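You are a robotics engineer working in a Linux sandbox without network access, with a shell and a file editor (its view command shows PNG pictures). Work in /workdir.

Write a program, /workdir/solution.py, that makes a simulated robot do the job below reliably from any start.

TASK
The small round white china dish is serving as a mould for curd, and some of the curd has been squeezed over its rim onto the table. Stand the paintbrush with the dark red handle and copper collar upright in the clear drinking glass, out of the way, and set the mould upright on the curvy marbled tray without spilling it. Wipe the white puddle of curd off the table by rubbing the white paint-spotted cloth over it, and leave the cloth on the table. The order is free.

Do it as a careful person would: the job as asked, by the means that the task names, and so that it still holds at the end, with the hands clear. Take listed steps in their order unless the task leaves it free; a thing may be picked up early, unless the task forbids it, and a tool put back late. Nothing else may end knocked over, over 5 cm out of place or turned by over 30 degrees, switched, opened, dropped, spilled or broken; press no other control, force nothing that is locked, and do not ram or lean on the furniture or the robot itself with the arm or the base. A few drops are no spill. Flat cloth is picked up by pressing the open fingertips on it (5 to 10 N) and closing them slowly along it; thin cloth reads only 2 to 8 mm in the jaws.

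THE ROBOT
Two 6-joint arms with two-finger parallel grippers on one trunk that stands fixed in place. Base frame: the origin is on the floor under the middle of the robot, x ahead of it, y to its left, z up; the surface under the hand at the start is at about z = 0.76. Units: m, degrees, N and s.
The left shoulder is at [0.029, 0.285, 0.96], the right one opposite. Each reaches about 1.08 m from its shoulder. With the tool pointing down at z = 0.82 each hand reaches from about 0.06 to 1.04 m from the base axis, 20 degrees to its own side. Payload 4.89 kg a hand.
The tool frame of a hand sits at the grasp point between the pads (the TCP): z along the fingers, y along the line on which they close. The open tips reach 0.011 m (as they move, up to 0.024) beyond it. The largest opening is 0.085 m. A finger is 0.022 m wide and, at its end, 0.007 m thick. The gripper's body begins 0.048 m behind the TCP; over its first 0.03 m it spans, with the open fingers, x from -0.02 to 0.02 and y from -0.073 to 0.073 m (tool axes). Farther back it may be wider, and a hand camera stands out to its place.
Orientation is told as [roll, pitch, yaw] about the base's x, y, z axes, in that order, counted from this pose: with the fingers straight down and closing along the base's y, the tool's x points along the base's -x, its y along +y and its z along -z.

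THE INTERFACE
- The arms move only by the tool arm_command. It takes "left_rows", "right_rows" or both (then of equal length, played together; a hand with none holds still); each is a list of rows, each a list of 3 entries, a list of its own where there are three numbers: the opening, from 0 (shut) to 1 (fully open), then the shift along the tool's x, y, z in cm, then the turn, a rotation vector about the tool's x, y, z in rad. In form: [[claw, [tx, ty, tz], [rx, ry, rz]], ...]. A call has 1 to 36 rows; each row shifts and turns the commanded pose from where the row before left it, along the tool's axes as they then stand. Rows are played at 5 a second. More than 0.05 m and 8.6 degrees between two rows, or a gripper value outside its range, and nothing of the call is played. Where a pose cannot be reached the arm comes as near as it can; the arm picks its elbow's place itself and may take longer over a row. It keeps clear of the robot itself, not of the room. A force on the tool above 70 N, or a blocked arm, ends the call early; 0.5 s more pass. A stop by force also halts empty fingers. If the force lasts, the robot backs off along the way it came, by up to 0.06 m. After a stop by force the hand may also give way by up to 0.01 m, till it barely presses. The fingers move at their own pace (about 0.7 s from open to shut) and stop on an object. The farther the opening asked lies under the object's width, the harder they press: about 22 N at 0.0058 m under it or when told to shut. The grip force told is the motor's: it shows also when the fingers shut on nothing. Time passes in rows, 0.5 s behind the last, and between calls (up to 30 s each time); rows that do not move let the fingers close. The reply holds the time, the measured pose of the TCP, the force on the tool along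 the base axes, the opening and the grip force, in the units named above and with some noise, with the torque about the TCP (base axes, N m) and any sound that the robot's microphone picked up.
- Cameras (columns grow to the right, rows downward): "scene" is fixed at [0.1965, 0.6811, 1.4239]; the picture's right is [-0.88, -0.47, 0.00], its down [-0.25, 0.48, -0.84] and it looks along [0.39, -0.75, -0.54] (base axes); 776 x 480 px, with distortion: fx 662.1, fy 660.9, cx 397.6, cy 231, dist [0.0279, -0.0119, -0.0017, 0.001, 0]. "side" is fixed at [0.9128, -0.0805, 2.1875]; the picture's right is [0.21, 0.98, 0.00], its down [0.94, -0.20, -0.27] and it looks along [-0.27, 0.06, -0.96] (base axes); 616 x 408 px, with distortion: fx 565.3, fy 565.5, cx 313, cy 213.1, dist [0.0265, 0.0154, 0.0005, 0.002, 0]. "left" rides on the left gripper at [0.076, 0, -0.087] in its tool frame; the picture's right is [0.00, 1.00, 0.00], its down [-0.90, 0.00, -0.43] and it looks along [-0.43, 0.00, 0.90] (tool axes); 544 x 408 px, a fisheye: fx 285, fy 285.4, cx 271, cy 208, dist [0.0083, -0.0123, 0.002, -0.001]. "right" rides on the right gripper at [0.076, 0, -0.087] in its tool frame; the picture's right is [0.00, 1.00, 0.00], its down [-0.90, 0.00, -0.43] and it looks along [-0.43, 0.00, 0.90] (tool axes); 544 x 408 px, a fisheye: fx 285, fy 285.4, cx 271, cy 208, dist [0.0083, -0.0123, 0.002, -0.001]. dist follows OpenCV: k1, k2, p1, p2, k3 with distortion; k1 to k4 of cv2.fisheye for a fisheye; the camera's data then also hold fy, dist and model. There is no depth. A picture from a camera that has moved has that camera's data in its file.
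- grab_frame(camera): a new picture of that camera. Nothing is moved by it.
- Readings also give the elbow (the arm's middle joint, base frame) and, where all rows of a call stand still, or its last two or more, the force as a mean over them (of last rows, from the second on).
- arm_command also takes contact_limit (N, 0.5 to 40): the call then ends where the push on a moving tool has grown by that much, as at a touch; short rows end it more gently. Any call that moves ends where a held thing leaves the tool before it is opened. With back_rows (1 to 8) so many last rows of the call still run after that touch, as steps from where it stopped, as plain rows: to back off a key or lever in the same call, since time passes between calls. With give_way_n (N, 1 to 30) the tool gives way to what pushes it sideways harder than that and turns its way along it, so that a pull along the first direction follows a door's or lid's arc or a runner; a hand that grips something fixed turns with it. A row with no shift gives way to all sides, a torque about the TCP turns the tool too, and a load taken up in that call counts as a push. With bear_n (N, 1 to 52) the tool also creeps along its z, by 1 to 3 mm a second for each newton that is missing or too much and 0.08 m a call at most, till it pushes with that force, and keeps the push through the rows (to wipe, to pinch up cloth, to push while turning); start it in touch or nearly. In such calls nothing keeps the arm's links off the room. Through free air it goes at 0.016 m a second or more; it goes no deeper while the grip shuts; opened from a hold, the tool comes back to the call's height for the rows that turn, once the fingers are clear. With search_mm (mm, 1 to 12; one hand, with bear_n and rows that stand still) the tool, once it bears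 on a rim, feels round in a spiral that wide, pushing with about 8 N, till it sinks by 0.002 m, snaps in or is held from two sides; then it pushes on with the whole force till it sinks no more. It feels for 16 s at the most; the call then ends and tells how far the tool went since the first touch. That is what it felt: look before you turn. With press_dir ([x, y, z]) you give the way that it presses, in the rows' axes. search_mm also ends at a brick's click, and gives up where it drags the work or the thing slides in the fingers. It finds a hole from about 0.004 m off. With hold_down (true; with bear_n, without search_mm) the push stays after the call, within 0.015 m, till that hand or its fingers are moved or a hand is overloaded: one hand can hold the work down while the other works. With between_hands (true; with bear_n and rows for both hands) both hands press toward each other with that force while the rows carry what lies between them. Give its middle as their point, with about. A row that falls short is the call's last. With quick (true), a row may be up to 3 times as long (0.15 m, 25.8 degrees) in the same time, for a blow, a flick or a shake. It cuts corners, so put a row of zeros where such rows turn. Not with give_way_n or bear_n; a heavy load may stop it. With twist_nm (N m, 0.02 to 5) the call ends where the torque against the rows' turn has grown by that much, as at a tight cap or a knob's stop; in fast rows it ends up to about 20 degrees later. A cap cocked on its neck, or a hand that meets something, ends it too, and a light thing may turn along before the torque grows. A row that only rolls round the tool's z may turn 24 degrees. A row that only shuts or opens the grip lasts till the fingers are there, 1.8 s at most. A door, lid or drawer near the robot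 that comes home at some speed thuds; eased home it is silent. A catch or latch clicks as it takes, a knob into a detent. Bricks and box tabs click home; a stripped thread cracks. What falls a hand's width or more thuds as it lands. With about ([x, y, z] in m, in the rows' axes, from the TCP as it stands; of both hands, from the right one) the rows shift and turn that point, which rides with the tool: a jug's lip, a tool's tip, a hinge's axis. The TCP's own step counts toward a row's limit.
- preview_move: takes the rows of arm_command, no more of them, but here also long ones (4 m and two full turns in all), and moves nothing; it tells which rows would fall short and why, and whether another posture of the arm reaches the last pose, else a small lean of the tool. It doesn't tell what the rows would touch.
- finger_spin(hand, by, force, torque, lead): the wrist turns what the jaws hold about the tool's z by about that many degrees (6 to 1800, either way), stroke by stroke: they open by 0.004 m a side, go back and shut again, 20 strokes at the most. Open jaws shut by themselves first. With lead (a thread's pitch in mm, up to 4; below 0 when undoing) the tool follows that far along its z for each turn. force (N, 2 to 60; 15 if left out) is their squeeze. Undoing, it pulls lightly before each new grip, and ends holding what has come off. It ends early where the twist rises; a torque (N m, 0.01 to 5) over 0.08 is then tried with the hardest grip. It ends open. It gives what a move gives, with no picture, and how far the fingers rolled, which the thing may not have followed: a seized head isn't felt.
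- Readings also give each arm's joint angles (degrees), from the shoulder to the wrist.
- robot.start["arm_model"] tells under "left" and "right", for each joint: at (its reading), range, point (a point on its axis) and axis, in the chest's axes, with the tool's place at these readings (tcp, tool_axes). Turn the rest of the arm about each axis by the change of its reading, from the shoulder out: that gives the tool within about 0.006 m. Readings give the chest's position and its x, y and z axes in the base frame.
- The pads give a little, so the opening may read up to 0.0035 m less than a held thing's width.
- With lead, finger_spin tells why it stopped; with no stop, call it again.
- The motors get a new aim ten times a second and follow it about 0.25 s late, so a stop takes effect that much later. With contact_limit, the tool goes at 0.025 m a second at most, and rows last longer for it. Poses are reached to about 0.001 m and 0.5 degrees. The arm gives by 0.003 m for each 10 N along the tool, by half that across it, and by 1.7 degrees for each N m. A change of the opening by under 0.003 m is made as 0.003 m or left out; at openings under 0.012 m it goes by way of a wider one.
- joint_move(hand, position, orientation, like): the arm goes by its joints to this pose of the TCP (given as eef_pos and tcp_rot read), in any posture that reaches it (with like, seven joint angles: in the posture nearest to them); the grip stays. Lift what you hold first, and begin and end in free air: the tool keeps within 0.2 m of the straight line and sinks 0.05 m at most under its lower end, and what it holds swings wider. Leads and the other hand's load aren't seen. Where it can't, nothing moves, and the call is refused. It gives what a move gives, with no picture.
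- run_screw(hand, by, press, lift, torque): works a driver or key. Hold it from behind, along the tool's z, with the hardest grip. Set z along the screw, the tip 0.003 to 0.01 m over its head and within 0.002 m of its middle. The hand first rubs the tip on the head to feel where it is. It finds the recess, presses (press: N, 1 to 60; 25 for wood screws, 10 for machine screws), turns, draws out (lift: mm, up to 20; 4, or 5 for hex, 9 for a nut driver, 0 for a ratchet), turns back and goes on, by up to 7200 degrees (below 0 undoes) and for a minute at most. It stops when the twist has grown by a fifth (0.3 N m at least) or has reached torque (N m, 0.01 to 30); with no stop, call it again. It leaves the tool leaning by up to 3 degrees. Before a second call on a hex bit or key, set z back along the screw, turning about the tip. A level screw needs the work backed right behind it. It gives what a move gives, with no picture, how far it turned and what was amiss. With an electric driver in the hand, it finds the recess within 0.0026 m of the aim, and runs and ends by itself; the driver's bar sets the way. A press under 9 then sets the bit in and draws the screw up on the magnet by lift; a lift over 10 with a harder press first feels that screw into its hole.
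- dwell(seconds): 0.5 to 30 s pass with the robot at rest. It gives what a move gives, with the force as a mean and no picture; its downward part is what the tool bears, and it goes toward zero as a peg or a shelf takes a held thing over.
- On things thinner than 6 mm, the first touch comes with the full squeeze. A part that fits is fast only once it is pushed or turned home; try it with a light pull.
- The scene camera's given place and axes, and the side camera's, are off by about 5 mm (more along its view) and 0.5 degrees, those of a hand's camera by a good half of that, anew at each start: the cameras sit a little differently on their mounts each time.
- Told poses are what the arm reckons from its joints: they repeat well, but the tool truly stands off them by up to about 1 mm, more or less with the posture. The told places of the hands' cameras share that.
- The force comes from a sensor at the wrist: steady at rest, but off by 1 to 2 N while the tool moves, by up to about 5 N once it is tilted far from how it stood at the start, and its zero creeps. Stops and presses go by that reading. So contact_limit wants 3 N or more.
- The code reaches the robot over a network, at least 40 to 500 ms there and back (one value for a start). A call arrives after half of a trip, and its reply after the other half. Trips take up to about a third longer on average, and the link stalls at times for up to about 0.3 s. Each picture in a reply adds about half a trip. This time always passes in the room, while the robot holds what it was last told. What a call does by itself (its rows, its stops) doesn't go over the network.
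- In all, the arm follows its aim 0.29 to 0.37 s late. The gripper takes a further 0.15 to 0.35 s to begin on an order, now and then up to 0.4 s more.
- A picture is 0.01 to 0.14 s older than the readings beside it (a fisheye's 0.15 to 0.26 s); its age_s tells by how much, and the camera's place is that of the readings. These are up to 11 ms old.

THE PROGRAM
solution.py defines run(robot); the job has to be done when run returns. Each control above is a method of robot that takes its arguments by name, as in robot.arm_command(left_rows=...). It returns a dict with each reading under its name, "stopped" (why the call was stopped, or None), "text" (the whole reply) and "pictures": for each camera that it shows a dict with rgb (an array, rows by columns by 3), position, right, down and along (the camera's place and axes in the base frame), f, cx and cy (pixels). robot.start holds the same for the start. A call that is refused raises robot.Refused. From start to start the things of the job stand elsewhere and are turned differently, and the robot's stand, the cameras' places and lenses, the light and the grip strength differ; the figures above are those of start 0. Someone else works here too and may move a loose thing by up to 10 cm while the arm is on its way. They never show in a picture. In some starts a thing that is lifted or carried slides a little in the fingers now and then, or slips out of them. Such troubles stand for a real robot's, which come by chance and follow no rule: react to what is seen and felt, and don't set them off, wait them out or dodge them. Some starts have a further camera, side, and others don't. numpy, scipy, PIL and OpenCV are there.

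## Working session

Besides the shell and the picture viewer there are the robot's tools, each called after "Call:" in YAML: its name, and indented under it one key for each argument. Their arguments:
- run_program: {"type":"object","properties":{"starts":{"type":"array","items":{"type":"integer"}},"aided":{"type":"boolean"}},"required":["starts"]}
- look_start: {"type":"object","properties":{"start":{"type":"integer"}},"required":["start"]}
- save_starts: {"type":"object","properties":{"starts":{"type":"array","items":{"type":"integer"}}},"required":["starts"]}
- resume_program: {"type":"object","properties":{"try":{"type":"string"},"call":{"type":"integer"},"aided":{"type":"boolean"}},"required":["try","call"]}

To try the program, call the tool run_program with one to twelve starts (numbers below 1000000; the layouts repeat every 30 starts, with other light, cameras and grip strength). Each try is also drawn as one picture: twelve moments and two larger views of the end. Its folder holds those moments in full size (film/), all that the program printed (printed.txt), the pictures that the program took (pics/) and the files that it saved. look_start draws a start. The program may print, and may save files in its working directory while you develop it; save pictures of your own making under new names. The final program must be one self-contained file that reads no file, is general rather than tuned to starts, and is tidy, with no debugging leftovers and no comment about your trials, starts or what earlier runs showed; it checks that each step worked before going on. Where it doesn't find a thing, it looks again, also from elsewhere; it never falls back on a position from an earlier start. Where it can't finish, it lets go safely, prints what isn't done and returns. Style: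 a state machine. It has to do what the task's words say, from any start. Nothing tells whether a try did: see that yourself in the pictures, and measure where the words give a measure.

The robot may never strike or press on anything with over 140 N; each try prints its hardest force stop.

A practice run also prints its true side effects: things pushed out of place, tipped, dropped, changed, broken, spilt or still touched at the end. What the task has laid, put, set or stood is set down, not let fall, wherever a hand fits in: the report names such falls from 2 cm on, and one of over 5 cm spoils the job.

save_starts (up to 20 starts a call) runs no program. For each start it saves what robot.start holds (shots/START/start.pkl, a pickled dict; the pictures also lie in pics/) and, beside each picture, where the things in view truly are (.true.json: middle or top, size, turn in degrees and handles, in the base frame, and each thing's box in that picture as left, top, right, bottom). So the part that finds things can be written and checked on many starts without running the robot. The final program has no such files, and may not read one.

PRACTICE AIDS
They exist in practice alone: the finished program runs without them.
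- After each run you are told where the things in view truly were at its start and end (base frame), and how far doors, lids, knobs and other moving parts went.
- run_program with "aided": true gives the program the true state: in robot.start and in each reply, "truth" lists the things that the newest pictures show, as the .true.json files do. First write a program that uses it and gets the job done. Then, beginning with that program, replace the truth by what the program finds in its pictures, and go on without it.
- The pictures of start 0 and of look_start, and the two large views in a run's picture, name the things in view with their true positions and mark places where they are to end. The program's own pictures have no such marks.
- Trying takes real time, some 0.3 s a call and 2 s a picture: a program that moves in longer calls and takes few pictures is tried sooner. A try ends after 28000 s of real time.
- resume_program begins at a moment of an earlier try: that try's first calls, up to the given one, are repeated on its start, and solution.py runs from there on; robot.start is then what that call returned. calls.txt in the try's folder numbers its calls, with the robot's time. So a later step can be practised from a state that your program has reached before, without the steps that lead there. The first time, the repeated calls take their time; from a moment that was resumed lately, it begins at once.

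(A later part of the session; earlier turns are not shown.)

View /workdir/view/m.png

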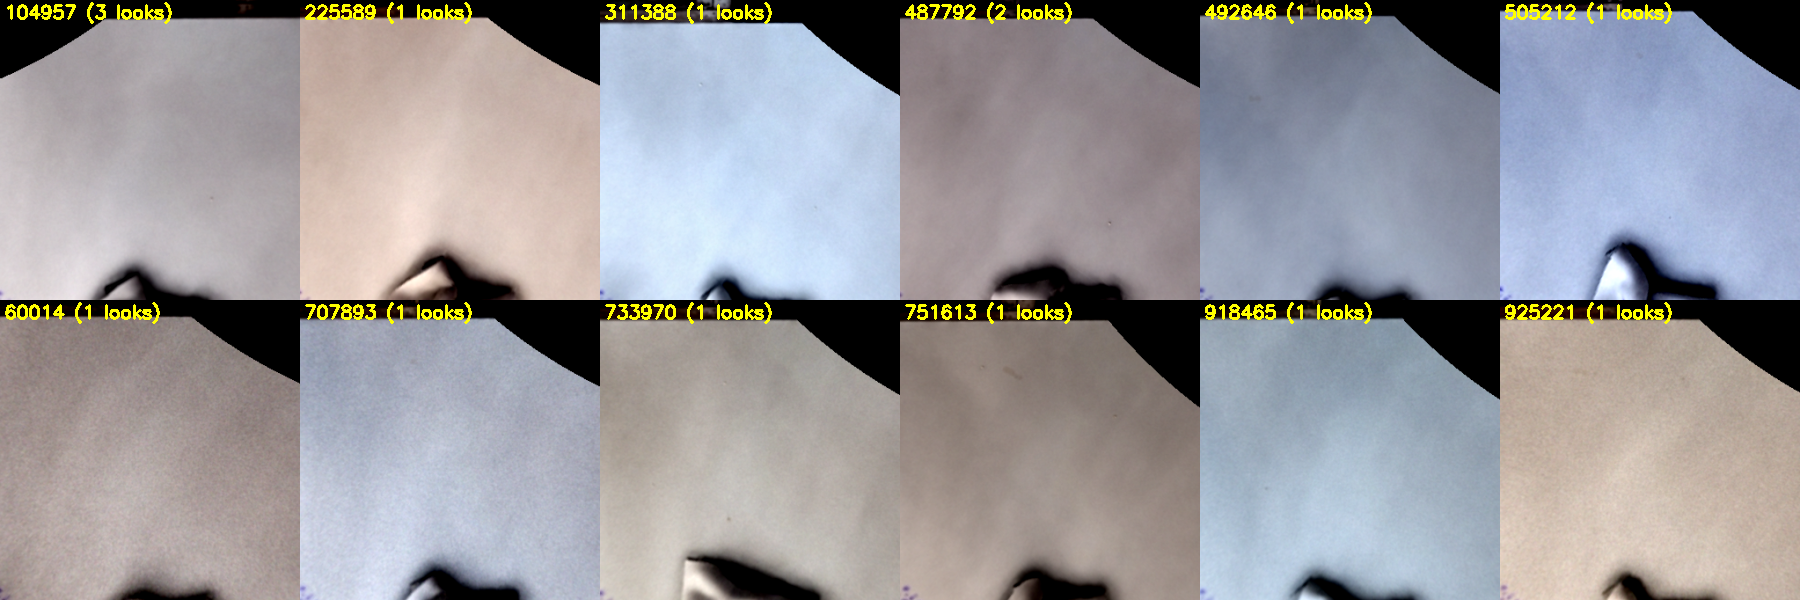

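```bash
cd /workdir && cat src/d_job.py
```

```text
# ---------------------------------------------------------------- planning

BRUSH_OPENING, REGRASP_OPENING, DISH_OPENING, CLOTH_OPENING = 0.034, 0.042, 0.026, 0.068
THICK_OF_HANDLE = 0.116                     # from the brush's foot
PINCH_DEPTH = 0.0105                        # the fingertips stay above the curd
CARRY_FLOOR = TRAY_RIM + 0.015              # the dish is carried low
UPRIGHT = 24.0                              # the most that the brush is left to lean

# The hand faces the azimuth; the brush leans to that side of it, its handle at_rim from the glass's axis.
Stance = namedtuple("Stance", "azimuth side lean at_rim")


def brush_grip(brush, floor, tilt, along):
    """Pose that takes a lying brush so far along its handle, the tool leaning by tilt over the bristles."""
    axes = turn_onto(unit(at(brush.axis, 0.0)), brush.axis) @ tool_axes(azimuth_of(brush.axis), tilt)
    position = brush.foot + brush.axis * along - axes[:, 2] * 0.014
    corner = FINGER_TIP * abs(axes[2, 2]) + FINGER_HALF_WIDTH * abs(axes[2, 0])
    return Pose(at(position, max(position[2], floor + corner)), axes)


def laying_pose(held, brush):
    """Pose in which the held brush lies like the given one."""
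    axes = tool_axes(azimuth_of(brush.axis))
    axes = turn_onto(axes @ held.axis, brush.axis) @ axes
    return Pose(brush.foot - axes @ held.foot, axes)


def standing_grip(brush, azimuth, tilt):
    """Pose that takes a brush which leans in the glass."""
    axes = turn_onto(UP, brush.axis) @ tool_axes(azimuth, -tilt)
    return Pose(brush.foot + brush.axis * 0.125 - axes[:, 2] * 0.012, axes)


def standing_pose(held, glass, stance):
    """Pose in which the held brush stands on the glass's floor and rests on the rim, its foot near the same wall."""
    toward, slope = heading(stance.azimuth + stance.side), np.tan(np.radians(stance.lean))
    axes = tool_axes(stance.azimuth, -45.0)
    axes = turn_onto(UP, unit(UP + toward * slope)) @ turn_onto(axes @ held.axis, UP) @ axes
    foot = at(glass, GLASS_FLOOR) + toward * (stance.at_rim - slope * (GLASS_RIM - GLASS_FLOOR))
    return Pose(foot - axes @ held.foot, axes)


def over_glass(held, glass, stance, height):
    """The standing pose, raised and taken off the rim."""
    return shifted(standing_pose(held, glass, stance._replace(at_rim=0.016)), UP * height)


def dish_grip(dish, floor, azimuth, facing):
    """Pose that pinches the dish's wall on the side of the azimuth; facing is 1 or -1."""
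    axes = tool_axes(azimuth - 90.0 * facing, 0.0, -DISH_FLARE * facing)
    rim = at(dish, floor + DISH_HEIGHT) + heading(azimuth) * (DISH_RADIUS - 0.0015)
    return Pose(rim - axes[:, 2] * (FINGER_TIP - PINCH_DEPTH), axes)


def spiral(radius, pitch=0.005, step=0.008):
    """Steps of a path that winds outward to the radius and ends with a full circle."""
    path, angle = [np.zeros(3)], 0.0
    while angle < 360.0 * (radius / pitch + 1.0):
        reach = min(radius, 0.004 + pitch * angle / 360.0)
        path.append(heading(angle) * reach)
        angle += min(40.0, np.degrees(step / reach))
    return np.diff(path, axis=0)


def elsewhere(seen, known, tolerance=0.012):
    """A thing is seen, but away from its known place; of a brush, the foot counts."""
    return seen is not None and gap(np.ravel(seen), np.ravel(known)) > tolerance


def best_of(options, merit, purpose):
    """The option of the highest merit; a merit of minus infinity rules one out."""
    options = list(options)
    merits = [merit(*option) for option in options]
    if max(merits) == -np.inf:
        raise Setback("there is no way to " + purpose)
    return options[int(np.argmax(merits))]


class Scene:
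    """What is known of the things on the table; None stands for a thing that has to be looked for."""

    def __init__(self):
        self.glass = self.dish = self.tray = self.brush = self.cloth = self.curd = None
        self.cloth_home = self.wiped_place = None
        self.clutter, self.ornament = [], []

    def update(self, views):
        finders = {"glass": find_glass, "dish": find_dish, "tray": self.find_tray, "cloth": self.find_cloth}
        for name, find in finders.items():
            place = find(views)
            if place is not None:
                setattr(self, name, place)
        if not self.brush_stands():
            standing = None if self.glass is None else find_standing_brush(views, self.glass)
            self.brush = standing or find_lying_brush(views) or self.brush
        puddle = find_puddle(views, self.dish) if self.curd is None else None
        if puddle is not None:
            self.curd, self.wiped_place = [puddle], at(puddle.mean(axis=0), TABLE)
        if self.cloth_home is None and self.cloth is not None and self.curd:
            away = self.cloth - self.wiped_place
            self.cloth_home = self.wiped_place + unit(away) * max(0.2, np.linalg.norm(away))
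        self.clutter = find_clutter(views)

    def find_tray(self, views, near=None):
        tray = find_tray(views, near)
        if tray is not None:
            self.ornament = find_ornament(views, tray) or self.ornament
        return tray

    def find_dish(self, views, near):
        return find_dish(views, near, self.floor_under(near))

    def find_cloth(self, views, near=None):
        """Without a place to look, it is sought wherever it may have been left, and then everywhere."""
        known = [place for place in (self.cloth, self.cloth_home, self.wiped_place) if place is not None]
        finds = (find_cloth(views, place, self.glass) for place in (known + [None] if near is None else [near]))
        return next((cloth for cloth in finds if cloth is not None), None)

    def brush_stands(self):
        return self.brush is not None and lean_of(self.brush.axis) < 60.0

    def dish_on_tray(self):
        return self.dish is not None and self.tray is not None and gap(self.dish, self.tray) < 0.022

    def cloth_is_needed(self):
        """Curd is left, or the cloth lies where it would hide some."""
        return self.curd != [] or self.cloth is None or gap(self.cloth, self.wiped_place) < 0.14

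    def floor_under(self, place):
        if self.tray is not None and gap(place, self.tray) < TRAY_LOBE + 0.03:
            return TRAY_FLOOR if gap(place, self.tray) < 0.022 else (TRAY_FLOOR + TRAY_RIM) / 2
        on_cloth = self.cloth is not None and gap(place, self.cloth) < CLOTH_RADIUS + 0.02
        return TABLE + CLOTH_THICKNESS * on_cloth

    def posts(self, *but):
        posts = []
        if self.glass is not None and "glass" not in but:
            posts.append(Post(self.glass, GLASS_RADIUS + 0.002, GLASS_RIM))
        if self.dish is not None and "dish" not in but:
            posts.append(Post(self.dish, DISH_RADIUS, TRAY_FLOOR + DISH_HEIGHT))
        if self.brush is not None and "brush" not in but:
            posts += [Post(point, 0.012, point[2] + 0.004) for point in points_of(self.brush)]
        return posts

    def low_things(self):
        """Posts for the things that the hands pass over, but that nothing is to be laid on."""
        things = [(self.tray, 0.15), (self.cloth, 0.12), (self.wiped_place, 0.06)]
        return [Post(place, radius, TRAY_RIM) for place, radius in things if place is not None]

    def room(self, balls, *but):
        """Merit of the room round sets of balls; what is only suspected to stand near lowers it."""
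        sure = clearance(balls, self.posts(*but))
        if sure.min() < 0.004:
            return -np.inf
        rooms = np.minimum([sure, clearance(balls, self.clutter), clearance(balls, self.ornament)], 0.04)
        return (rooms.min(axis=1) + rooms.mean(axis=1)) @ [1.5, 0.7, 1.0]

    def rating(self, hand, poses, opening, *but):
        """Merit of a set of poses, by reach and room, with a liking for the left hand."""
        reach = min(hand.spare_reach(pose) for pose in poses)
        if reach < 0:
            return -np.inf
        balls = np.array([gripper_balls(pose, opening) for pose in poses])
        return min(reach, 0.04) + 0.02 * hand.sign + self.room(balls, *but)

    def grip_rating(self, hand, grip):
        return self.rating(hand, [grip, shifted(grip, UP * 0.1)], BRUSH_OPENING, "brush")

    def stances(self, hand, held, at_rim=BRUSH_AT_RIM):
        """Ways to stand the held brush with their merits: it stays best where it leans a little, sideways."""
        straight = azimuth_of(self.glass - hand.shoulder) + hand.sign * 7.0
        leans = ((90, 8, 0.0), (-90, 8, 0.0), (180, 8, 0.05), (180, 18, 0.15))
        for turn, (side, lean, drawback) in product(range(-40, 41, 10), leans):
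            stance = Stance(straight + turn, side, lean, at_rim)
            pose, over = standing_pose(held, self.glass, stance), over_glass(held, self.glass, stance, 0.1)
            if pose.axes[2, 2] < -0.2 and pose.position[2] > GLASS_RIM + 0.025:
                rating = self.rating(hand, [pose, over], BRUSH_OPENING, "glass", "brush")
                yield rating - 0.0003 * abs(turn) - drawback, stance

    def dish_routes(self, hand, start, azimuth, facing):
        """Ways to carry the dish low to the tray, with their merits: a place between, and the pinch from there on."""
        start, goal = at(start, 0.0), at(self.tray, 0.0)
        for turn in (0.0, 40.0, -40.0, 80.0, -80.0):
            pinch = (azimuth + turn, facing)
            ends = [dish_grip(goal, TRAY_FLOOR + up, *pinch) for up in (0.0, 0.08)]
            ending = self.rating(hand, ends, DISH_OPENING, "dish") - 0.0003 * abs(turn)
            if ending == -np.inf:
                continue
            grips = [dish_grip((0, 0), CARRY_FLOOR, azimuth + part, facing) for part in np.linspace(0, turn, 10)[1:]]
            dish = (0.0, 0.0, CARRY_FLOOR + DISH_RADIUS, DISH_RADIUS)
            balls = np.array([[*gripper_balls(grip, 0.01), dish] for grip in grips])
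            balls = np.vstack([balls, balls[[-1] * 16]])
            for share, aside in product((0.0, 0.25, 0.5), (0.0, 0.06, -0.06, 0.12, -0.12, 0.2, -0.2)):
                via = start + (goal - start) * share + np.cross(UP, unit(goal - start)) * aside
                places = np.vstack([np.linspace(start, via, 10)[1:], np.linspace(via, goal, 16)])
                if min(hand.spare_reach(shifted(grips[index], places[index])) for index in (3, 8)) >= 0:
                    room = self.room(balls + np.pad(places, ((0, 0), (0, 1)))[:, None], "dish")
                    yield ending + room - 0.2 * (gap(start, via) + gap(via, goal)), (via, pinch)


def top_merit(rated):
    return max((merit for merit, _ in rated), default=-np.inf)


def top_choice(rated, purpose):
    return best_of([(-np.inf, None), *rated], lambda merit, _: merit, purpose)[1]


# ---------------------------------------------------------------- the job

class Job:
    """The state machine: each state is a method that returns the next state."""

    CHORES = {"brush": "the brush is not standing in the glass",
              "dish": "the mould is not on the tray",
              "puddle": "the puddle is not wiped up"}
    TRIES, REGRASPS, WIPES, SETBACKS = 9, 6, 4, 20

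    def __init__(self, robot):
        self.robot, self.scene = robot, Scene()
        self.hands = [Hand(robot, "left"), Hand(robot, "right")]
        self.hand = self.hands[0]
        self.done, self.count, self.misses = set(), Counter(), Counter()
        self.held = self.stance = self.pinch = None

    def run(self):
        state = self.survey
        while state:
            try:
                state = state()
            except (Setback, self.robot.Refused) as setback:
                print("Setback:", setback)
                self.count["setbacks"] += 1
                state = self.recover if self.count["setbacks"] < self.SETBACKS + 3 else None
        for chore, text in self.CHORES.items():
            if chore not in self.done:
                print("Not done:", text)

    # -- helpers

    def use(self, hand):
        """Make this the working hand, with the other one out of its way."""
        self.hand = hand
        for other in self.hands:
            if other is not hand and other.sign * other.pose.position[1] < abs(other.shoulder[1]) + 0.2:
                other.park()
        return hand

    def look_at(self, point, height=TRAVEL_HEIGHT, slant=10.0, turn=0.0):
        hand = self.use(self.hand)
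        pose = hand.viewpoint(point, height, slant, turn)
        if clearance(gripper_balls(pose, hand.opening), self.scene.posts() + self.scene.clutter) < 0.03:
            pose = hand.viewpoint(point, TRAVEL_HEIGHT, slant, turn)
        hand.travel(pose)
        return hand.look()

    def locate(self, name, find, near, height=TRAVEL_HEIGHT):
        """Look for a thing from above its last place, then from either side."""
        for slant, turn in ((10.0, 0.0), (25.0, 35.0), (25.0, -35.0)):
            found = find([self.look_at(near, height, slant, turn)], near)
            if found is not None:
                setattr(self.scene, name, found)
                return found
        setattr(self.scene, name, None)
        self.hand = self.hand if self.hand.load else self.other_hand()
        raise Setback("the %s is not where it was" % name)

    def other_hand(self):
        return next(hand for hand in self.hands if hand is not self.hand)

    def still_there(self, name, seen, tolerance=0.012):
        """Take in a last look. A thing that has moved is not there; one that cannot be made out, only at first."""
        self.misses[name] = self.misses[name] + 1 if seen is None else 0
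        if seen is None:
            return self.misses[name] > 1
        known = getattr(self.scene, name)
        setattr(self.scene, name, seen)
        return not elsewhere(seen, known, tolerance)

    def again(self, step):
        """Count a repeat of a step that may not go on for ever."""
        self.count[step] += 1
        if self.count[step] % 5 == 0:
            raise Setback("no headway with " + step)

    def best_stance(self):
        at_rim = BRUSH_AT_RIM + 0.002 + 0.001 * min(self.count["regrasps"], 2)
        return top_choice(self.scene.stances(self.hand, self.held, at_rim), "stand the brush")

    # -- states that steer

    def survey(self):
        """Look over the whole table with both hands, from other places each time."""
        shift = np.array([(0.0, 0.0, 0.04), (0.07, 0.07, 0.0), (-0.05, -0.07, 0.02)][self.count["surveys"] % 3])
        self.count["surveys"] += 1
        views = []
        for hand in sorted(self.hands, key=lambda hand: hand.sign * hand.pose.position[1]):
            views += hand.scan([Pose(shift + [x, 0.165 * hand.sign - 0.035, TRAVEL_HEIGHT], tool_axes(0.0, pitch))
                                for x, pitch in ((0.4, 0.0), (0.62, 0.0), (0.8, -12.0))])
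        self.scene.update(views)
        return self.choose

    def choose(self):
        scene = self.scene
        plans = (("brush", self.check_brush if scene.brush_stands() else self.pick_brush, scene.brush, scene.glass),
< truncated lines 306-326 >
...               hand.put_back()
            hand.get_clear()
        return self.survey if self.count["setbacks"] < self.SETBACKS else None

    def finish(self):
        for hand in self.hands:
            hand.rise()
        if "brush" in self.done and lean_of(self.scene.brush.axis) > UPRIGHT:
            print("The brush stands in the glass, but leans by %.0f degrees" % lean_of(self.scene.brush.axis))

    # -- the brush

    def pick_brush(self):
        scene = self.scene
        self.hand.opening = BRUSH_OPENING
        middle = scene.brush.foot + scene.brush.axis * 0.09
        brush = self.locate("brush", find_lying_brush, middle, TABLE + 0.17)
        floor = min(scene.floor_under(middle), TABLE + CLOTH_THICKNESS)

        def merit(hand, tilt, along):
            """A grip in which the brush cannot be stood will still do for laying it elsewhere."""
            grip = brush_grip(brush, floor, tilt, along)
            onward = top_merit(scene.stances(hand, in_tool(grip, brush))) + 0.004 * tilt
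            return scene.grip_rating(hand, grip) + max(onward, along - 0.001 * abs(tilt) - 1.0)

        options = product(self.hands, (45.0, 37.0, 30.0, 22.0, 0.0, -22.0, -45.0), (THICK_OF_HANDLE, 0.075, 0.04))
        hand, *hold = best_of(options, merit, "take the brush")
        self.use(hand).opening = BRUSH_OPENING
        hand.travel(shifted(brush_grip(brush, floor, *hold), UP * 0.1))
        if not self.still_there("brush", find_lying_brush([hand.look()], middle)):
            return self.choose
        brush = scene.brush
        grip = brush_grip(brush, floor, *hold)
        if hand.feel(shifted(grip, UP * 0.025), step=0.005):
            raise Setback("the hand met something above the brush")
        if not self.still_there("brush", find_lying_brush([hand.look()], middle), 0.02):
            return self.choose
        if hand.feel(grip, step=0.005):
            hand.nudge(UP * 0.001)
        self.held, scene.brush = in_tool(hand.pose, brush), None
        hand.take("brush")
        hand.move(shifted(hand.pose, UP * 0.05), step=0.015)
        self.held = find_held_brush(hand.look(), self.held) or self.held
        return self.carry_brush

    def lay_brush(self):
        """Lay the brush on a free part of the table, the way round that suits a hand which reaches the glass."""
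        scene, hand = self.scene, self.hand
        places = product((0.45, 0.55, 0.65, 0.75), (-0.24, -0.14, -0.04, 0.06))
        brushes = [Stick(at(place, TABLE + 0.004) - heading(azimuth) * 0.09, heading(azimuth))
                   for place, azimuth in product(places, range(0, 360, 30))]
        grips = [brush_grip(brush, TABLE, 45.0, THICK_OF_HANDLE) for brush in brushes]
        takers = {taker: top_merit(scene.stances(taker, in_tool(grips[0], brushes[0]))) for taker in self.hands}

        def merit(brush, grip):
            room = clearance(np.pad(points_of(brush), ((0, 0), (0, 1))), scene.posts() + scene.low_things())
            onward = max(scene.grip_rating(taker, grip) + standing for taker, standing in takers.items())
            return onward + scene.grip_rating(hand, laying_pose(self.held, brush)) if room > 0.01 else -np.inf

        brush, _ = best_of(zip(brushes, grips), merit, "bring the brush to the glass")
        pose = laying_pose(self.held, brush)
        hand.travel(shifted(pose, UP * 0.05))
        hand.feel(shifted(pose, -UP * 0.005), step=0.004, force=3.0)
        hand.release(BRUSH_OPENING)
        scene.brush = brush
        hand.withdraw(0.07)
        return self.choose

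    def carry_brush(self):
        scene, hand = self.scene, self.hand
        if top_merit(scene.stances(hand, self.held)) == -np.inf:
            return self.lay_brush
        self.stance = self.best_stance()
        hand.travel(over_glass(self.held, scene.glass, self.stance, 0.1))
        view = hand.look()
        self.held = find_held_brush(view, self.held) or self.held
        seen = find_glass([view], scene.glass)
        if self.still_there("glass", seen):
            return self.lower_brush
        self.again("reaching the glass")
        if seen is None:
            self.locate("glass", find_glass, at(scene.glass, GLASS_RIM))
        return self.carry_brush

    def lower_brush(self):
        scene, hand = self.scene, self.hand
        for _ in range(3):
            hand.move(over_glass(self.held, scene.glass, self.stance, 0.06), step=0.008, turn_step=3.0)
            view, expected = hand.look(), self.held
            self.held = find_held_brush(view, expected) or expected
            if np.linalg.norm(self.held.foot - expected.foot) < 0.005:
                break
        if self.still_there("glass", find_glass([view], scene.glass)):
            return self.stand_brush
        self.again("reaching the glass")
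        hand.move(shifted(hand.pose, UP * 0.05), step=0.012)
        return self.carry_brush

    def stand_brush(self):
        scene, hand = self.scene, self.hand
        pose = standing_pose(self.held, scene.glass, self.stance)
        if hand.feel(over_glass(self.held, scene.glass, self.stance, 0.014), step=0.005, force=3.0):
            raise Setback("the brush met something above the floor of the glass")
        hand.move(shifted(pose, UP * 0.006), step=0.005)
        hand.feel(shifted(pose, -UP * 0.02), step=0.001, force=3.0)
        hand.nudge(UP * 0.0005)
        scene.brush = in_base(hand.pose, self.held)
        hand.release(0.009, 0.014, 0.038)
        hand.withdraw(0.07)
        return self.check_brush

    def check_brush(self):
        scene = self.scene
        self.hand.opening = FULL_OPENING
        views = []
        for turn in (30.0, -30.0, 0.0):
            views.append(self.look_at(at(scene.glass, GLASS_RIM), slant=40.0, turn=turn))
            glass = find_glass(views, scene.glass) if len(views) > 1 else None
            scene.brush = None if glass is None else find_standing_brush(views, glass)
            if scene.brush:
                break
        else:
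            raise Setback("the brush is not to be seen in the glass")
        scene.glass = glass
        if lean_of(scene.brush.axis) > UPRIGHT and self.count["regrasps"] < self.REGRASPS:
            return self.straighten_brush
        self.done.add("brush")
        return self.choose

    def straighten_brush(self):
        scene, brush = self.scene, self.scene.brush
        self.count["regrasps"] += 1

        def grip_for(hand, turn, tilt):
            return standing_grip(brush, hand.bearing(scene.glass) + turn, tilt)

        def merit(hand, turn, tilt):
            grip = grip_for(hand, turn, tilt)
            rating = scene.rating(hand, [grip, shifted(grip, -grip.axes[:, 2] * 0.06)], REGRASP_OPENING, "brush")
            if rating == -np.inf or grip.axes[2, 2] > -0.38:
                return -np.inf
            rating += top_merit(scene.stances(hand, in_tool(grip, brush)))
            return rating - 0.001 * abs(tilt - 45.0) - 0.0003 * abs(turn)

        options = product(self.hands, range(-60, 61, 15), (60.0, 45.0, 36.0, 27.0))
        option = best_of(options, merit, "straighten the brush")
        hand, grip = self.use(option[0]), grip_for(*option)
        hand.opening = REGRASP_OPENING
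        hand.travel(shifted(grip, UP * 0.04 - grip.axes[:, 2] * 0.09))
        hand.move(shifted(grip, -grip.axes[:, 2] * 0.05), step=0.02)
        if elsewhere(find_glass([hand.look()], scene.glass), scene.glass):
            hand.withdraw(0.04)
            return self.check_brush
        if hand.feel(grip, step=0.005, force=3.0):
            raise Setback("the hand met something at the glass")
        self.held, scene.brush = in_tool(hand.pose, brush), None
        hand.take("brush")
        hand.move(shifted(hand.pose, brush.axis * 0.025 + UP * 0.004), step=0.005)
        self.stance = self.best_stance()
        return self.lower_brush

    # -- the dish

    def pick_dish(self):
        scene = self.scene
        self.hand.opening = FULL_OPENING
        self.locate("tray", scene.find_tray, scene.tray)
        dish = self.locate("dish", scene.find_dish, scene.dish)
        floor = scene.floor_under(dish)

        def merit(hand, azimuth, facing):
            grips = [dish_grip(dish, floor + up, azimuth, facing) for up in (0.0, 0.08)]
            rating = scene.rating(hand, grips, DISH_OPENING, "dish")
            rating -= 0.0002 * abs(wrap(azimuth - 90.0 * facing - hand.bearing(dish)))
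            return rating if rating == -np.inf else rating + top_merit(scene.dish_routes(hand, dish, azimuth, facing))

        options = product(self.hands, range(0, 360, 20), (1, -1))
        hand, *self.pinch = best_of(options, merit, "carry the dish to the tray")
        self.use(hand).opening = DISH_OPENING
        for height in (0.09, 0.028):
            grip = dish_grip(scene.dish, floor, *self.pinch)
            hand.travel(shifted(grip, -grip.axes[:, 2] * height))
            if not self.still_there("dish", scene.find_dish([hand.look()], scene.dish)):
                return self.choose
        grip = dish_grip(scene.dish, floor, *self.pinch)
        hand.move(shifted(grip, -grip.axes[:, 2] * 0.02), step=0.008)
        if hand.feel(grip, step=0.004, force=3.0):
            raise Setback("the fingers met the dish")
        hand.take("dish")
        hand.move(dish_grip(scene.dish, CARRY_FLOOR, *self.pinch), step=0.008)
        scene.dish = None
        return self.carry_dish

    def carry_dish(self):
        """Look at the tray from short of it and from over it; if it has moved, plan the way anew."""
        scene, hand = self.scene, self.hand
        start = hand.pose.position - dish_grip((0, 0), CARRY_FLOOR, *self.pinch).position
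        via, self.pinch = top_choice(scene.dish_routes(hand, start, *self.pinch), "carry the dish to the tray")
        hand.move(dish_grip(via, CARRY_FLOOR, *self.pinch), step=0.018, turn_step=4.0)
        for place in (scene.tray + unit(at(via - scene.tray, 0.0)) * min(0.12, gap(via, scene.tray)), scene.tray):
            hand.move(dish_grip(place, CARRY_FLOOR, *self.pinch), step=0.018)
            view = hand.look().without(Post(place, DISH_RADIUS + 0.006, CARRY_FLOOR + DISH_HEIGHT))
            seen = scene.find_tray([view], scene.tray)
            if elsewhere(seen, scene.tray, 0.015):
                scene.tray = seen
                self.again("reaching the tray")
                return self.carry_dish
        return self.set_dish

    def set_dish(self):
        scene, hand = self.scene, self.hand
        hand.move(dish_grip(scene.tray, TRAY_RIM + 0.004, *self.pinch), step=0.008)
        standing = dish_grip(scene.tray, TRAY_FLOOR, *self.pinch)
        touched = hand.feel(shifted(standing, -UP * 0.012), step=0.002, force=3.0)
        if not touched or hand.pose.position[2] > standing.position[2] + 0.012:
            raise Setback("the dish did not come down on the floor of the tray")
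        hand.release(0.018)
        hand.withdraw(0.09)
        scene.dish = scene.tray
        return self.check_dish

    def check_dish(self):
        scene = self.scene
        self.hand.opening = FULL_OPENING
        self.locate("dish", scene.find_dish, scene.dish)
        self.locate("tray", scene.find_tray, scene.tray)
        if scene.dish_on_tray():
            self.done.add("dish")
        return self.choose

    # -- the puddle

    def pinch_cloth(self):
        scene = self.scene
        self.hand.opening = CLOTH_OPENING
        places = (self.locate("cloth", scene.find_cloth, scene.cloth), scene.wiped_place, scene.cloth_home)

        def merit(hand, yaw):
            """The fold is best made along the table's near edge, so that it does not hang over that."""
            poses = [Pose(at(place, TABLE + up), tool_axes(yaw)) for place, up in product(places, (0.02, 0.15))]
            return scene.rating(hand, poses, CLOTH_OPENING) + 0.0002 * abs(yaw)

        hand, yaw = best_of(product(self.hands, range(-90, 91, 15)), merit, "take the cloth")
        self.use(hand).opening = CLOTH_OPENING
        hand.travel(Pose(at(scene.cloth, TABLE + 0.07), tool_axes(yaw)))
        if not self.still_there("cloth", scene.find_cloth([hand.look()], scene.cloth), 0.03):
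            return self.choose
        hand.move(Pose(at(scene.cloth, TABLE + 0.05), tool_axes(yaw)), step=0.012)
        if not hand.feel(shifted(hand.pose, -UP * 0.045), step=0.004, force=5.0):
            raise Setback("the fingers did not meet the cloth")
        hand.pinch_up()
        hand.take("cloth")
        return self.wipe

    def bring_cloth(self, place):
        """Lift the cloth clear, carry it to the place and lower it till it bears there."""
        hand = self.hand
        start, axes = hand.pose
        way = np.array([gripper_balls(Pose(point, axes), 0.0)
                        for point in np.linspace(at(start, TABLE + 0.05), at(place, TABLE + 0.05), 10)])
        height = TABLE + 0.15 if clearance(way, self.scene.posts()).min() > 0.02 else TRAVEL_HEIGHT
        hand.move(Pose(at(start, height), axes), step=0.02)
        hand.move(Pose(at(place, height), axes), step=0.025)
        hand.move(Pose(at(place, TABLE + 0.06), axes), step=0.015)
        hand.feel(Pose(at(place, TABLE + 0.02), axes), step=0.004, force=4.0)

    def wipe(self):
        hand = self.hand
        for patch in self.scene.curd:
            middle = (patch.min(axis=0) + patch.max(axis=0)) / 2
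            self.bring_cloth(middle)
            steps = spiral(np.linalg.norm(patch - middle, axis=1).max() + 0.01)
            rows = [hand.row(hand.pose.axes.T @ step * [1, 1, 0]) for step in steps]
            if not hand.play(rows, bear_n=8.0, contact_limit=20.0):
                raise Setback("the rubbing was stopped: %s" % hand.reading["stopped"])
        self.count["wipes"] += 1
        self.scene.curd = []
        return self.lay_cloth

    def lay_cloth(self):
        scene, hand = self.scene, self.hand
        self.bring_cloth(scene.cloth_home)
        hand.release(CLOTH_OPENING)
        scene.cloth = scene.cloth_home
        hand.withdraw(0.1)
        return self.check_table

    def check_table(self):
        scene = self.scene
        self.hand.opening = FULL_OPENING
        cloth = self.locate("cloth", scene.find_cloth, scene.cloth)
        if scene.cloth_is_needed():
            return self.choose
        for hand, turn in product((self.hand, self.other_hand()), (0.0, 40.0)):
            self.use(hand).opening = FULL_OPENING
            view = self.look_at(scene.wiped_place, TABLE + 0.23, turn=turn)
            smears = find_smears(view, scene.wiped_place, scene.posts() + [Post(cloth, CLOTH_RADIUS, TABLE)])
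            if smears is not None:
                break
        else:
            raise Setback("the wiped place cannot be made out")
        scene.curd = smears
        if not smears:
            self.done.add("puddle")
        elif self.count["wipes"] >= self.WIPES:
            self.count["puddle"] = self.TRIES
        return self.choose


def run(robot):
    Job(robot).run()
```

```bash
cd /workdir && ls runs/025_start311388 runs/025_start311388/pics | head -100; cut -c1-150 runs/025_start311388/calls.txt | grep -n -i grab
```

```text
runs/025_start311388:
calls.txt
film
film.png
pics
printed.txt
solution.py

runs/025_start311388/pics:
000_left.json
000_left.png
000_right.json
000_right.png
000_scene.json
000_scene.png
000_side.json
000_side.png
003_left.json
003_left.png
007_left.json
007_left.png
010_left.json
010_left.png
014_right.json
014_right.png
017_right.json
017_right.png
021_right.json
021_right.png
026_left.json
026_left.png
033_left.json
033_left.png
037_left.json
037_left.png
044_left.json
044_left.png
052_left.json
052_left.png
056_left.json
056_left.png
072_left.json
072_left.png
077_left.json
077_left.png
082_left.json
082_left.png
086_left.json
086_left.png
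092_left.json
092_left.png
095_left.json
095_left.png
106_left.json
106_left.png
110_left.json
110_left.png
121_left.json
121_left.png
124_left.json
124_left.png
127_left.json
127_left.png
131_left.json
131_left.png
135_left.json
135_left.png
142_left.json
142_left.png
145_left.json
145_left.png
149_left.json
149_left.png
152_right.json
152_right.png
155_right.json
155_right.png
159_right.json
159_right.png
164_right.json
164_right.png
171_left.json
171_left.png
207_left.json
207_left.png
211_left.json
211_left.png
215_left.json
215_left.png
219_left.json
219_left.png
224_left.json
224_left.png
227_left.json
227_left.png
3:3 3.3 s grab_frame
6:6 7.0 s grab_frame
9:9 10.6 s grab_frame
12:12 14.6 s grab_frame
15:15 18.4 s grab_frame
18:18 21.9 s grab_frame
22:22 37.6 s grab_frame
27:27 48.1 s grab_frame
30:30 53.5 s grab_frame
36:36 61.3 s grab_frame
42:42 74.1 s grab_frame
45:45 78.0 s grab_frame
57:57 99.5 s grab_frame
61:61 106.1 s grab_frame
65:65 112.5 s grab_frame
68:68 118.8 s grab_frame
73:73 129.5 s grab_frame
76:76 132.3 s grab_frame
85:85 150.3 s grab_frame
88:88 154.1 s grab_frame
97:97 173.1 s grab_frame
100:100 175.7 s grab_frame
103:103 179.4 s grab_frame
106:106 183.2 s grab_frame
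110:110 189.4 s grab_frame
116:116 197.7 s grab_frame
119:119 201.4 s grab_frame
122:122 204.9 s grab_frame
125:125 210.5 s grab_frame
128:128 214.2 s grab_frame
131:131 217.7 s grab_frame
135:135 228.9 s grab_frame
141:141 244.5 s grab_frame
170:170 404.6 s grab_frame
174:174 409.9 s grab_frame
178:178 415.5 s grab_frame
182:182 422.1 s grab_frame
186:186 428.6 s grab_frame
189:189 431.2 s grab_frame
```

```bash
cd /workdir && cat src/b_vision.py
```

```text
# ---------------------------------------------------------------- seeing

class View:
    """A picture of a hand's fisheye camera, as logarithms of its colours, with the gripper masked out."""

    def __init__(self, picture, pose, opening, offset):
        self.pose = pose
        self.place = np.array(picture["position"], float) + pose.axes @ offset
        self.axes = np.array([picture["right"], picture["down"], picture["along"]], float)
        self.focal = np.array([picture["f"], picture["fy"]])
        self.middle = np.array([picture["cx"], picture["cy"]])
        self.bend = np.append(np.array(picture["dist"], float)[::-1], 1.0)
        rgb = np.asarray(picture["rgb"], np.float32)
        self.colour = np.log(rgb + 12.0)
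        self.light = self.colour.mean(axis=2)
        self.white = float(np.percentile(self.light[:230], 75))
        self.glare = np.log(252 + 12.0) - self.white
        self.free = np.ones(self.light.shape, np.float32)
        inner = max(1200.0 * opening - 8.0, 5.0)
        finger = np.array([[inner, -54], [inner + 42, -54], [inner + 85, 2], [300, 60], [300, 150],
                           [0, 150], [0, 77], [0.9 * inner, 77]])
        for side in (-1, 1):
            cv2.fillPoly(self.free, [np.int32(self.project(pose.position[None]) + finger * [side, 1])], 0.0)

    def project(self, points):
        local = (points - self.place) @ self.axes.T
        aside = np.hypot(local[..., 0], local[..., 1]) + 1e-9
        angle = np.arctan2(aside, local[..., 2])
        radius = angle * np.polyval(self.bend, angle ** 2)
        pixels = local[..., :2] * (radius / aside)[..., None] * self.focal + self.middle
        return np.where(angle[..., None] < 1.02, pixels, -99.0).astype(np.float32)

    def sees(self, pixels):
        return read(self.free, pixels, cv2.BORDER_CONSTANT) > 0.99

    def without(self, post):
        """Mask out the top of a post as well."""
        rim = self.project(np.array([at(post.centre, post.top) + heading(a) * post.radius for a in range(0, 360, 10)]))
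        cv2.fillConvexPoly(self.free, cv2.convexHull(np.int32(rim[rim[:, 0] > -99.0])), 0.0)
        return self


class Chart:
    """A level grid over the work area, or round a place, onto which pictures are laid."""

    def __init__(self, near=None, half=0.16, step=0.00075):
        if near is None:
            (x0, x1, y0, y1), step = WORK_AREA, max(step, 0.0015)
        else:
            x0, x1, y0, y1 = near[0] - half, near[0] + half, near[1] - half, near[1] + half
        self.step = step
        self.grid = np.dstack(np.meshgrid(np.arange(x0, x1, step), np.arange(y0, y1, step), indexing="ij"))

    def lay(self, view, z):
        """The view's colours on the plane at height z, with white as 0, and how sharply it sees each place."""
        points = np.dstack([self.grid, np.full(self.grid.shape[:2], z)])
        pixels = view.project(points)
        sharpness = 0.4 ** 2 * (view.place[2] - z) / np.linalg.norm(points - view.place, axis=2) ** 3
        return read(view.colour, pixels) - view.white, view.sees(pixels) * np.minimum(sharpness, 1.0) ** 2

    def blur(self, image, size):
        return cv2.GaussianBlur(image.astype(np.float32), (0, 0), max(0.9, size / self.step))

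    def median(self, image, size):
        scale = 15 * self.step / size
        coarse = cv2.resize(image, None, fx=scale, fy=scale, interpolation=cv2.INTER_AREA)
        coarse = ndimage.median_filter(coarse, size=(15, 15, 1)[:image.ndim])
        return cv2.resize(coarse, image.shape[1::-1])

    def disc(self, radius):
        return cv2.getStructuringElement(cv2.MORPH_ELLIPSE, (2 * round(radius / self.step) + 1,) * 2)

    def widen(self, mask, radius):
        return ndimage.distance_transform_edt(~mask) * self.step <= radius if mask.any() else mask

    def around(self, point, radius):
        return np.linalg.norm(self.grid - point[:2], axis=2) < radius

    def peak(self, score, least):
        """The place of the highest score, or None if that is under least."""
        index = np.unravel_index(np.argmax(score), score.shape)
        return at(self.grid[index], TABLE) if score[index] >= least else None


def read(image, pixels, border=cv2.BORDER_REPLICATE):
    return cv2.remap(image, pixels[..., 0], pixels[..., 1], cv2.INTER_LINEAR, borderMode=border)


def spread(image, kernel):
    kernel = (kernel / np.abs(kernel).sum()).astype(np.float32)
    return cv2.filter2D(image.astype(np.float32), -1, kernel, borderType=cv2.BORDER_CONSTANT)


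def patches_of(mask):
    labels, count = ndimage.label(mask)
    return (labels == label for label in range(1, count + 1))


def sideways(pixels, ahead):
    """Unit vectors in the picture, square to the way from pixels to ahead."""
    way = (ahead - pixels)[..., ::-1] * np.float32([1, -1])
    return way / (np.linalg.norm(way, axis=-1, keepdims=True) + 1e-6)


def search(score, start, scatter, count=600, rounds=9):
    """Maximise score(rows of parameters) by ever narrower sampling; gives the best row and its score."""
    random = np.random.default_rng(0)
    best, scatter = np.atleast_2d(start).astype(float), np.array(scatter, float)
    for _ in range(rounds):
        rows = best[random.integers(len(best), size=count)] + random.normal(size=(count, len(scatter))) * scatter
        rows = np.vstack([best, rows])
        scores = score(rows)
        best, scatter = rows[np.argsort(-scores)[:10]], scatter * 0.62
    return best[0], float(scores.max())


def camera_offset(views):
    """How far a camera sits off its told place, in tool axes, judged by the tips of the open fingers."""
    corners = np.array([[11, 7, 2], [11, 7, 9], [11, 0, 9], [-11, 0, 9], [-11, 0, -9]]) / 1000.0
    corners[:, 1] += FULL_OPENING / 2
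    outline = corners[:-1] + np.linspace(0.1, 0.9, 7)[:, None, None] * np.diff(corners, axis=0)

    def score(offsets):
        total = 0.0
        for view, side in product(views, (-1, 1)):
            points = (outline * [1, side, 1] - offsets[:, None, None]) @ view.pose.axes.T + view.pose.position
            pixels = view.project(points).reshape(len(offsets), -1, 2)
            pixels, out = pixels[:, :-4], sideways(pixels[:, :-4], pixels[:, 4:]) * np.float32(-1.2 * side)
            total += np.tanh(read(view.light, pixels + out) - read(view.light, pixels - out)).mean(axis=1)
        return total

    return search(score, np.zeros(3), [0.003] * 3, count=1500)[0]


# -- round things

def edges(chart, light):
    """Sharp edges as complex numbers: a strength from 0 to 1, at twice the angle of their normal."""
    along_x, along_y = np.gradient(chart.blur(light, 0.0007) - chart.blur(light, 0.003), chart.step)
    slope = along_x + 1j * along_y
    return slope ** 2 / (np.abs(slope) ** 2 + 15.0 ** 2)


def dark_lines(chart, light):
    """Thin dark lines, in the same form as edges."""
    depth = cv2.morphologyEx(chart.blur(light, 0.0005), cv2.MORPH_BLACKHAT, chart.disc(0.004))
    along_x, along_y = np.gradient(chart.blur(light, 0.0012))
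    (xx, xy), yy = np.gradient(along_x), np.gradient(along_y, axis=1)
    bend = xx - yy + 2j * xy
    return bend / (np.abs(bend) + 1e-4) * depth ** 2 / (depth ** 2 + 0.12 ** 2) * (xx + yy > 0)


def ring_scores(views, chart, z, radius, feature, shades, width=0.001):
    """How well a level ring fits at each place, where the band inside it lies between two shades."""
    span = np.arange(-round(radius / chart.step) - 8, round(radius / chart.step) + 9) * chart.step
    offset = span[:, None] + 1j * span[None, :]
    outside = np.abs(offset) - radius
    ring, band = np.exp(-0.5 * (outside / width) ** 2), np.abs(outside + 0.018) < 0.005
    normal = np.exp(2j * np.angle(offset))
    total, weight = 0.0, 0.0
    for view in views:
        colour, seen = chart.lay(view, z)
        light = colour.mean(axis=2)
        field = feature(chart, light) * seen
        fit = (spread(field.real, ring * normal.real) + spread(field.imag, ring * normal.imag)) * 2 / np.pi
        shade = spread(light * seen, band) / (spread(seen, band) + 1e-3)
        fit *= np.clip(1.0 + 5.0 * np.minimum(shade - shades[0], shades[1] - shade), 0.0, 1.0)
        if len(views) > 1:
            fit = cv2.dilate(fit, chart.disc(0.003)) + 0.1 * fit
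        total, weight = total + fit, weight + spread(seen, ring)
    return total / np.maximum(weight, 0.7)


def find_glass(views, near=None):
    chart = Chart(near)
    scores = ring_scores(views, chart, GLASS_RIM, GLASS_RADIUS, dark_lines, (-0.7, 1.0))
    return chart.peak(scores, 0.45 if near is None else 0.36)


def find_dish(views, near=None, floor=TABLE):
    chart = Chart(near)
    return chart.peak(ring_scores(views, chart, floor + DISH_HEIGHT, DISH_RADIUS, edges, (-0.2, 1.0)), 0.51)


def find_tray(views, near=None):
    """The middle of the tray's large lobe."""
    chart = Chart(near, 0.19, 0.001)
    scores = ring_scores(views, chart, TRAY_RIM, TRAY_LOBE, edges, (-1.0, -0.1), 0.0018)
    return chart.peak(scores, 0.33 if near is None else 0.39)


def find_ornament(views, tray):
    """A post for the reddish thing that stands on the tray, if there is one."""
    chart = Chart(tray, 0.17, 0.003)
    laid = [chart.lay(view, TRAY_RIM + 0.025) for view in views]
    red = sum(np.clip(colour[..., 0] - colour[..., 1], 0.0, 0.3) * seen for colour, seen in laid)
    red = chart.blur(red, 0.015) / np.maximum(chart.blur(sum(seen for _, seen in laid), 0.015), 0.1)
    place = chart.peak(red * chart.around(tray, 0.11), 0.12)
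    return [] if place is None else [Post(place, 0.034, TRAY_RIM + 0.04)]


def find_clutter(views):
    """Posts wherever all pictures show something dark at the height of the glass's rim."""
    chart = Chart(step=0.005)
    laid = [chart.lay(view, GLASS_RIM) for view in views]
    dark = sum((colour.mean(axis=2) < -0.4) & (seen > 0.02) for colour, seen in laid)
    seeing = sum(seen > 0.02 for _, seen in laid)
    solid = ndimage.binary_erosion((dark == seeing) & (seeing > 1))[::3, ::3]
    outline = solid & ~ndimage.binary_erosion(solid)
    return [Post(place, 0.03, GLASS_RIM + 0.08) for place in chart.grid[::3, ::3][outline]]


# -- the brush

def brush_scores(views, feet, axes):
    """How well brushes fit the pictures: a dark handle that ends at the foot, a copper collar, dark bristles."""
    pieces = ([-7, -4, -1.5], np.linspace(1, 137, 20), np.linspace(146, 176, 8), [140, 143, 180, 183])
    along = np.concatenate(pieces) / 1000.0
    parts = np.repeat(np.eye(len(pieces)), [len(piece) for piece in pieces], axis=0)
    radius = np.interp(along, [0.0, 0.06, 0.115, 0.145, 0.18], [0.0015, 0.003, 0.004, 0.0032, 0.0018])
    by_shade = along < 0.139
    points = feet[:, None] + along[:, None] * axes[:, None]
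    total, weight = 0.0, 0.3
    for view in views:
        pixels = view.project(points)
        across = sideways(pixels, view.project(points + 0.002 * axes[:, None]))
        half = (radius * view.focal[0] / np.linalg.norm(points - view.place, axis=2))[..., None].astype(np.float32)
        inside, beside = (np.stack([read(view.colour, pixels + side * across * reach) for side in (-1, 1)])
                          for reach in (0.5 * half, half + 1.5))
        darker = np.tanh((beside.mean(axis=3) - inside.mean(axis=3).min(axis=0)) / 0.6)
        redder = np.tanh(((inside.mean(axis=0) - beside) @ np.float32([1, 0, -1])) / 0.35)
        fit = np.where(by_shade, darker, redder)
        flank = across * (half + 1.5) * np.float32(by_shade)[:, None]
        seen = view.sees(pixels + flank) & view.sees(pixels - flank)
        total += ((fit.min(axis=0) + fit.mean(axis=0)) / 2 * seen) @ parts
        weight += seen @ parts
    beyond, handle, collar, past_collar = (total / weight).T
    return 0.55 * handle + 0.45 * np.minimum(collar, handle + 0.1) - 0.08 * (np.abs(beyond) + np.abs(past_collar))


def best_stick(sticks, oddness, starts, scatter, least):
    """The best of the brushes that sticks(rows) describes, from each start (views, rows); None if it fits badly."""
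    fits = [search(lambda rows: brush_scores(views, *sticks(rows)) - oddness(rows), start, scatter)
            for views, start in starts]
    row, fit = max(fits, key=lambda fit: fit[1], default=(None, 0.0))
    return Stick(*(part[0] for part in sticks(row[None]))) if fit >= least else None


def copper_spots(view, chart, z):
    """Small places that are redder than what lies round them."""
    colour, seen = chart.lay(view, z)
    red = chart.blur(colour[..., 0] - colour[..., 2], 0.002)
    red = cv2.morphologyEx(red, cv2.MORPH_TOPHAT, chart.disc(0.008)) * (seen > 0.1)
    peaks = (red == cv2.dilate(red, chart.disc(0.008))) & (red > 0.12)
    return chart.grid[peaks][np.argsort(-red[peaks])[:25]]


def find_lying_brush(views, near=None):
    """Rows hold the place of the collar's middle, and the azimuth and slope of the brush."""
    def sticks(rows):
        azimuths, slopes = np.radians(rows[:, 3:].T)
        axes = np.column_stack([np.cos(azimuths) * np.cos(slopes), np.sin(azimuths) * np.cos(slopes), np.sin(slopes)])
        return rows[:, :3] - 0.16 * axes, axes

    def oddness(rows):
        low = np.minimum(sticks(rows)[0][:, 2], rows[:, 2])
        return 20.0 * np.abs(low - np.clip(low, TABLE + 0.002, TRAY_RIM + 0.003)) + 0.002 * np.abs(rows[:, 4])

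    chart = Chart(near, 0.25, 0.0015)
    guesses = []
    for view, z in product(views, (TABLE + 0.003, TRAY_RIM + 0.002)):
        for x, y in copper_spots(view, chart, z):
            rows = np.array([[x, y, z, azimuth, 0.0] for azimuth in np.arange(0.0, 360.0, 1.5)])
            scores = brush_scores([view], *sticks(rows))
            guesses.append((scores.max(), [view], rows[np.argmax(scores)]))
    starts = [guess[1:] for guess in sorted(guesses, key=lambda guess: -guess[0])[:4 + 2 * len(views)]]
    return best_stick(sticks, oddness, starts, [0.004, 0.004, 0.004, 1.5, 1.5], 0.57 if near is None else 0.67)


def find_held_brush(view, held):
    """The brush in tool axes. Rows hold how far it has slid, shifted and turned between the pads."""
    across = np.array([0.0, 1.0, 0.0])
    axis = unit(held.axis * [1, 0, 1])
    normal, length = np.cross(axis, across), -held.foot @ axis
    grip = (held.foot + axis * length) * [1, 0, 1]

    def sticks(rows):
        axes = axis + np.outer(rows[:, 3], normal) + np.outer(rows[:, 4], across)
        axes /= np.linalg.norm(axes, axis=1, keepdims=True)
        feet = grip + np.outer(rows[:, 1], normal) + np.outer(rows[:, 2], across) - axes * (length + rows[:, :1])
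        return view.pose.position + feet @ view.pose.axes.T, axes @ view.pose.axes.T

    starts = [([view], [slide, 0, 0, turn, 0]) for slide, turn in product((-0.015, 0.0, 0.015), (-0.2, 0.0, 0.2))]
    brush = best_stick(sticks, lambda rows: np.abs(rows) @ [0.5, 5.0, 1.0, 0.25, 0.3], starts,
                       [0.005, 0.001, 0.001, 0.06, 0.015], 0.35)
    return brush and in_tool(view.pose, brush)


def find_standing_brush(views, glass):
    """Rows hold where the brush meets the glass's floor and where it passes the rim, from the glass's axis."""
    def sticks(rows):
        feet = np.column_stack([glass[:2] + rows[:, :2], np.full(len(rows), GLASS_FLOOR + 0.001)])
        axes = np.column_stack([rows[:, 2:] - rows[:, :2], np.full(len(rows), GLASS_RIM - GLASS_FLOOR)])
        return feet, axes / np.linalg.norm(axes, axis=1, keepdims=True)

    def oddness(rows):
        outside = np.maximum(np.hypot(rows[:, 0], rows[:, 1]) - BRUSH_AT_RIM, 0.0)
        return 30.0 * (outside + np.maximum(np.abs(np.hypot(rows[:, 2], rows[:, 3]) - BRUSH_AT_RIM) - 0.003, 0.0))

    feet = [foot for foot in product(np.arange(-0.03, 0.031, 0.005), repeat=2) if np.hypot(*foot) < BRUSH_AT_RIM]
    rows = np.array([[*foot, *heading(azimuth)[:2] * BRUSH_AT_RIM] for foot in feet for azimuth in range(0, 360, 4)])
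    likeliest = rows[np.argsort(-brush_scores(views, *sticks(rows)))[:30]]
    return best_stick(sticks, oddness, [(views, likeliest)], [0.003] * 4, 0.38)


# -- the cloth and the curd

def find_cloth(views, near=None, glass=None):
    """The middle of a cluster of small, faint violet, green and pink spots with no gaudy paint among them.

    Dark places rule a cluster out as well, except near a known place, where they may be the cloth's folds.
    """
    chart = Chart(near, 0.2, 0.0015)
    total, weight = 0.0, 0.0
    for view in views:
        colour, seen = chart.lay(view, TABLE + 0.004)
        colour = chart.blur(colour, 0.0015)
        foreign = (np.ptp(colour, axis=2) > 0.5) | (colour.mean(axis=2) < -0.8) & (near is None)
        red, green, blue = np.moveaxis(colour - chart.blur(colour, 0.012), 2, 0)
        tints = np.dstack([blue - np.maximum(red, green), green - np.maximum(red, blue), red - np.maximum(green, blue)])
        tints = cv2.morphologyEx(np.maximum(tints, 0.0), cv2.MORPH_TOPHAT, chart.disc(0.007))
        total = total + np.dstack([np.clip(tints / 0.02 - 1.0, 0.0, 1.0), foreign]) * seen[..., None]
        weight = weight + seen
    shares = chart.blur(total, 0.025) / np.maximum(chart.blur(weight, 0.025), 0.2)[..., None]
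    scores = np.cbrt(shares[..., :3].prod(axis=2))
    scores *= np.maximum(1.0 - cv2.dilate(shares[..., 3], chart.disc(0.025)) / 0.06, 0.0)
    if near is not None:
        scores *= chart.around(near, 0.13)
    if glass is not None:
        scores *= ~chart.around(glass, 0.1)
    return chart.peak(chart.blur(scores, 0.018), 0.006)


def find_puddle(views, dish):
    """Points of a smooth patch, other than the dish, that is lighter and creamier than the bare table round it."""
    chart = Chart()
    total, weight = 0.0, 1e-3
    for view in views:
        colour, seen = chart.lay(view, TABLE + 0.002)
        seen *= colour.max(axis=2) < view.glare
        total, weight = total + (colour - chart.median(colour, 0.22)) * seen[..., None], weight + seen
    colour = chart.blur(total / weight[..., None], 0.002)
    light = colour.mean(axis=2)
    cream = np.minimum(colour[..., 0] - colour[..., 2], 0.06) + 0.4 * np.minimum(light, 0.08)
    best, best_fit = None, -0.035
    for patch in patches_of(ndimage.binary_opening((cream > 0.03) & (light > 0.0), chart.disc(0.005))):
        points = chart.grid[patch]
        if 0.0015 < len(points) * chart.step ** 2 < 0.014 and (dish is None or gap(points.mean(axis=0), dish) > 0.05):
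            border = chart.widen(patch, 0.03) & ~chart.widen(patch, 0.01)
            fit = cream[patch].mean() - 2.0 * (np.abs(light[border]).mean() + light[patch].std())
            if fit > best_fit:
                best, best_fit = points, fit
    return best


def find_smears(view, middle, posts):
    """The patches of curd, as points, that are left between the posts; None if the picture cannot tell."""
    chart = Chart(middle, 0.18)
    colour, seen = chart.lay(view, TABLE + 0.001)
    if np.mean(((seen > 0) & (colour.min(axis=2) < view.glare))[chart.around(middle, 0.1)]) < 0.8:
        return None
    colour = chart.blur(colour, 0.0008)
    light, blue = colour.mean(axis=2), colour[..., 2] - colour[..., 1]
    foreign = (light < -0.6) | (blue - np.median(blue) > 0.08) | (seen == 0)
    bare = ~chart.widen(ndimage.binary_opening(foreign, chart.disc(0.001)), 0.012) & chart.around(middle, 0.16)
    for post in posts:
        bare &= ~chart.around(post.centre, post.radius + 0.04)
    relief = np.abs(light - chart.median(light, 0.03))
    marks = bare & (relief > max(0.03, 7.0 * np.median(relief)))
    smears = [chart.grid[patch & marks] for patch in patches_of(chart.widen(marks, 0.008))]
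    return [smear for smear in smears if len(smear) * chart.step ** 2 > SMALL_DROP]
```

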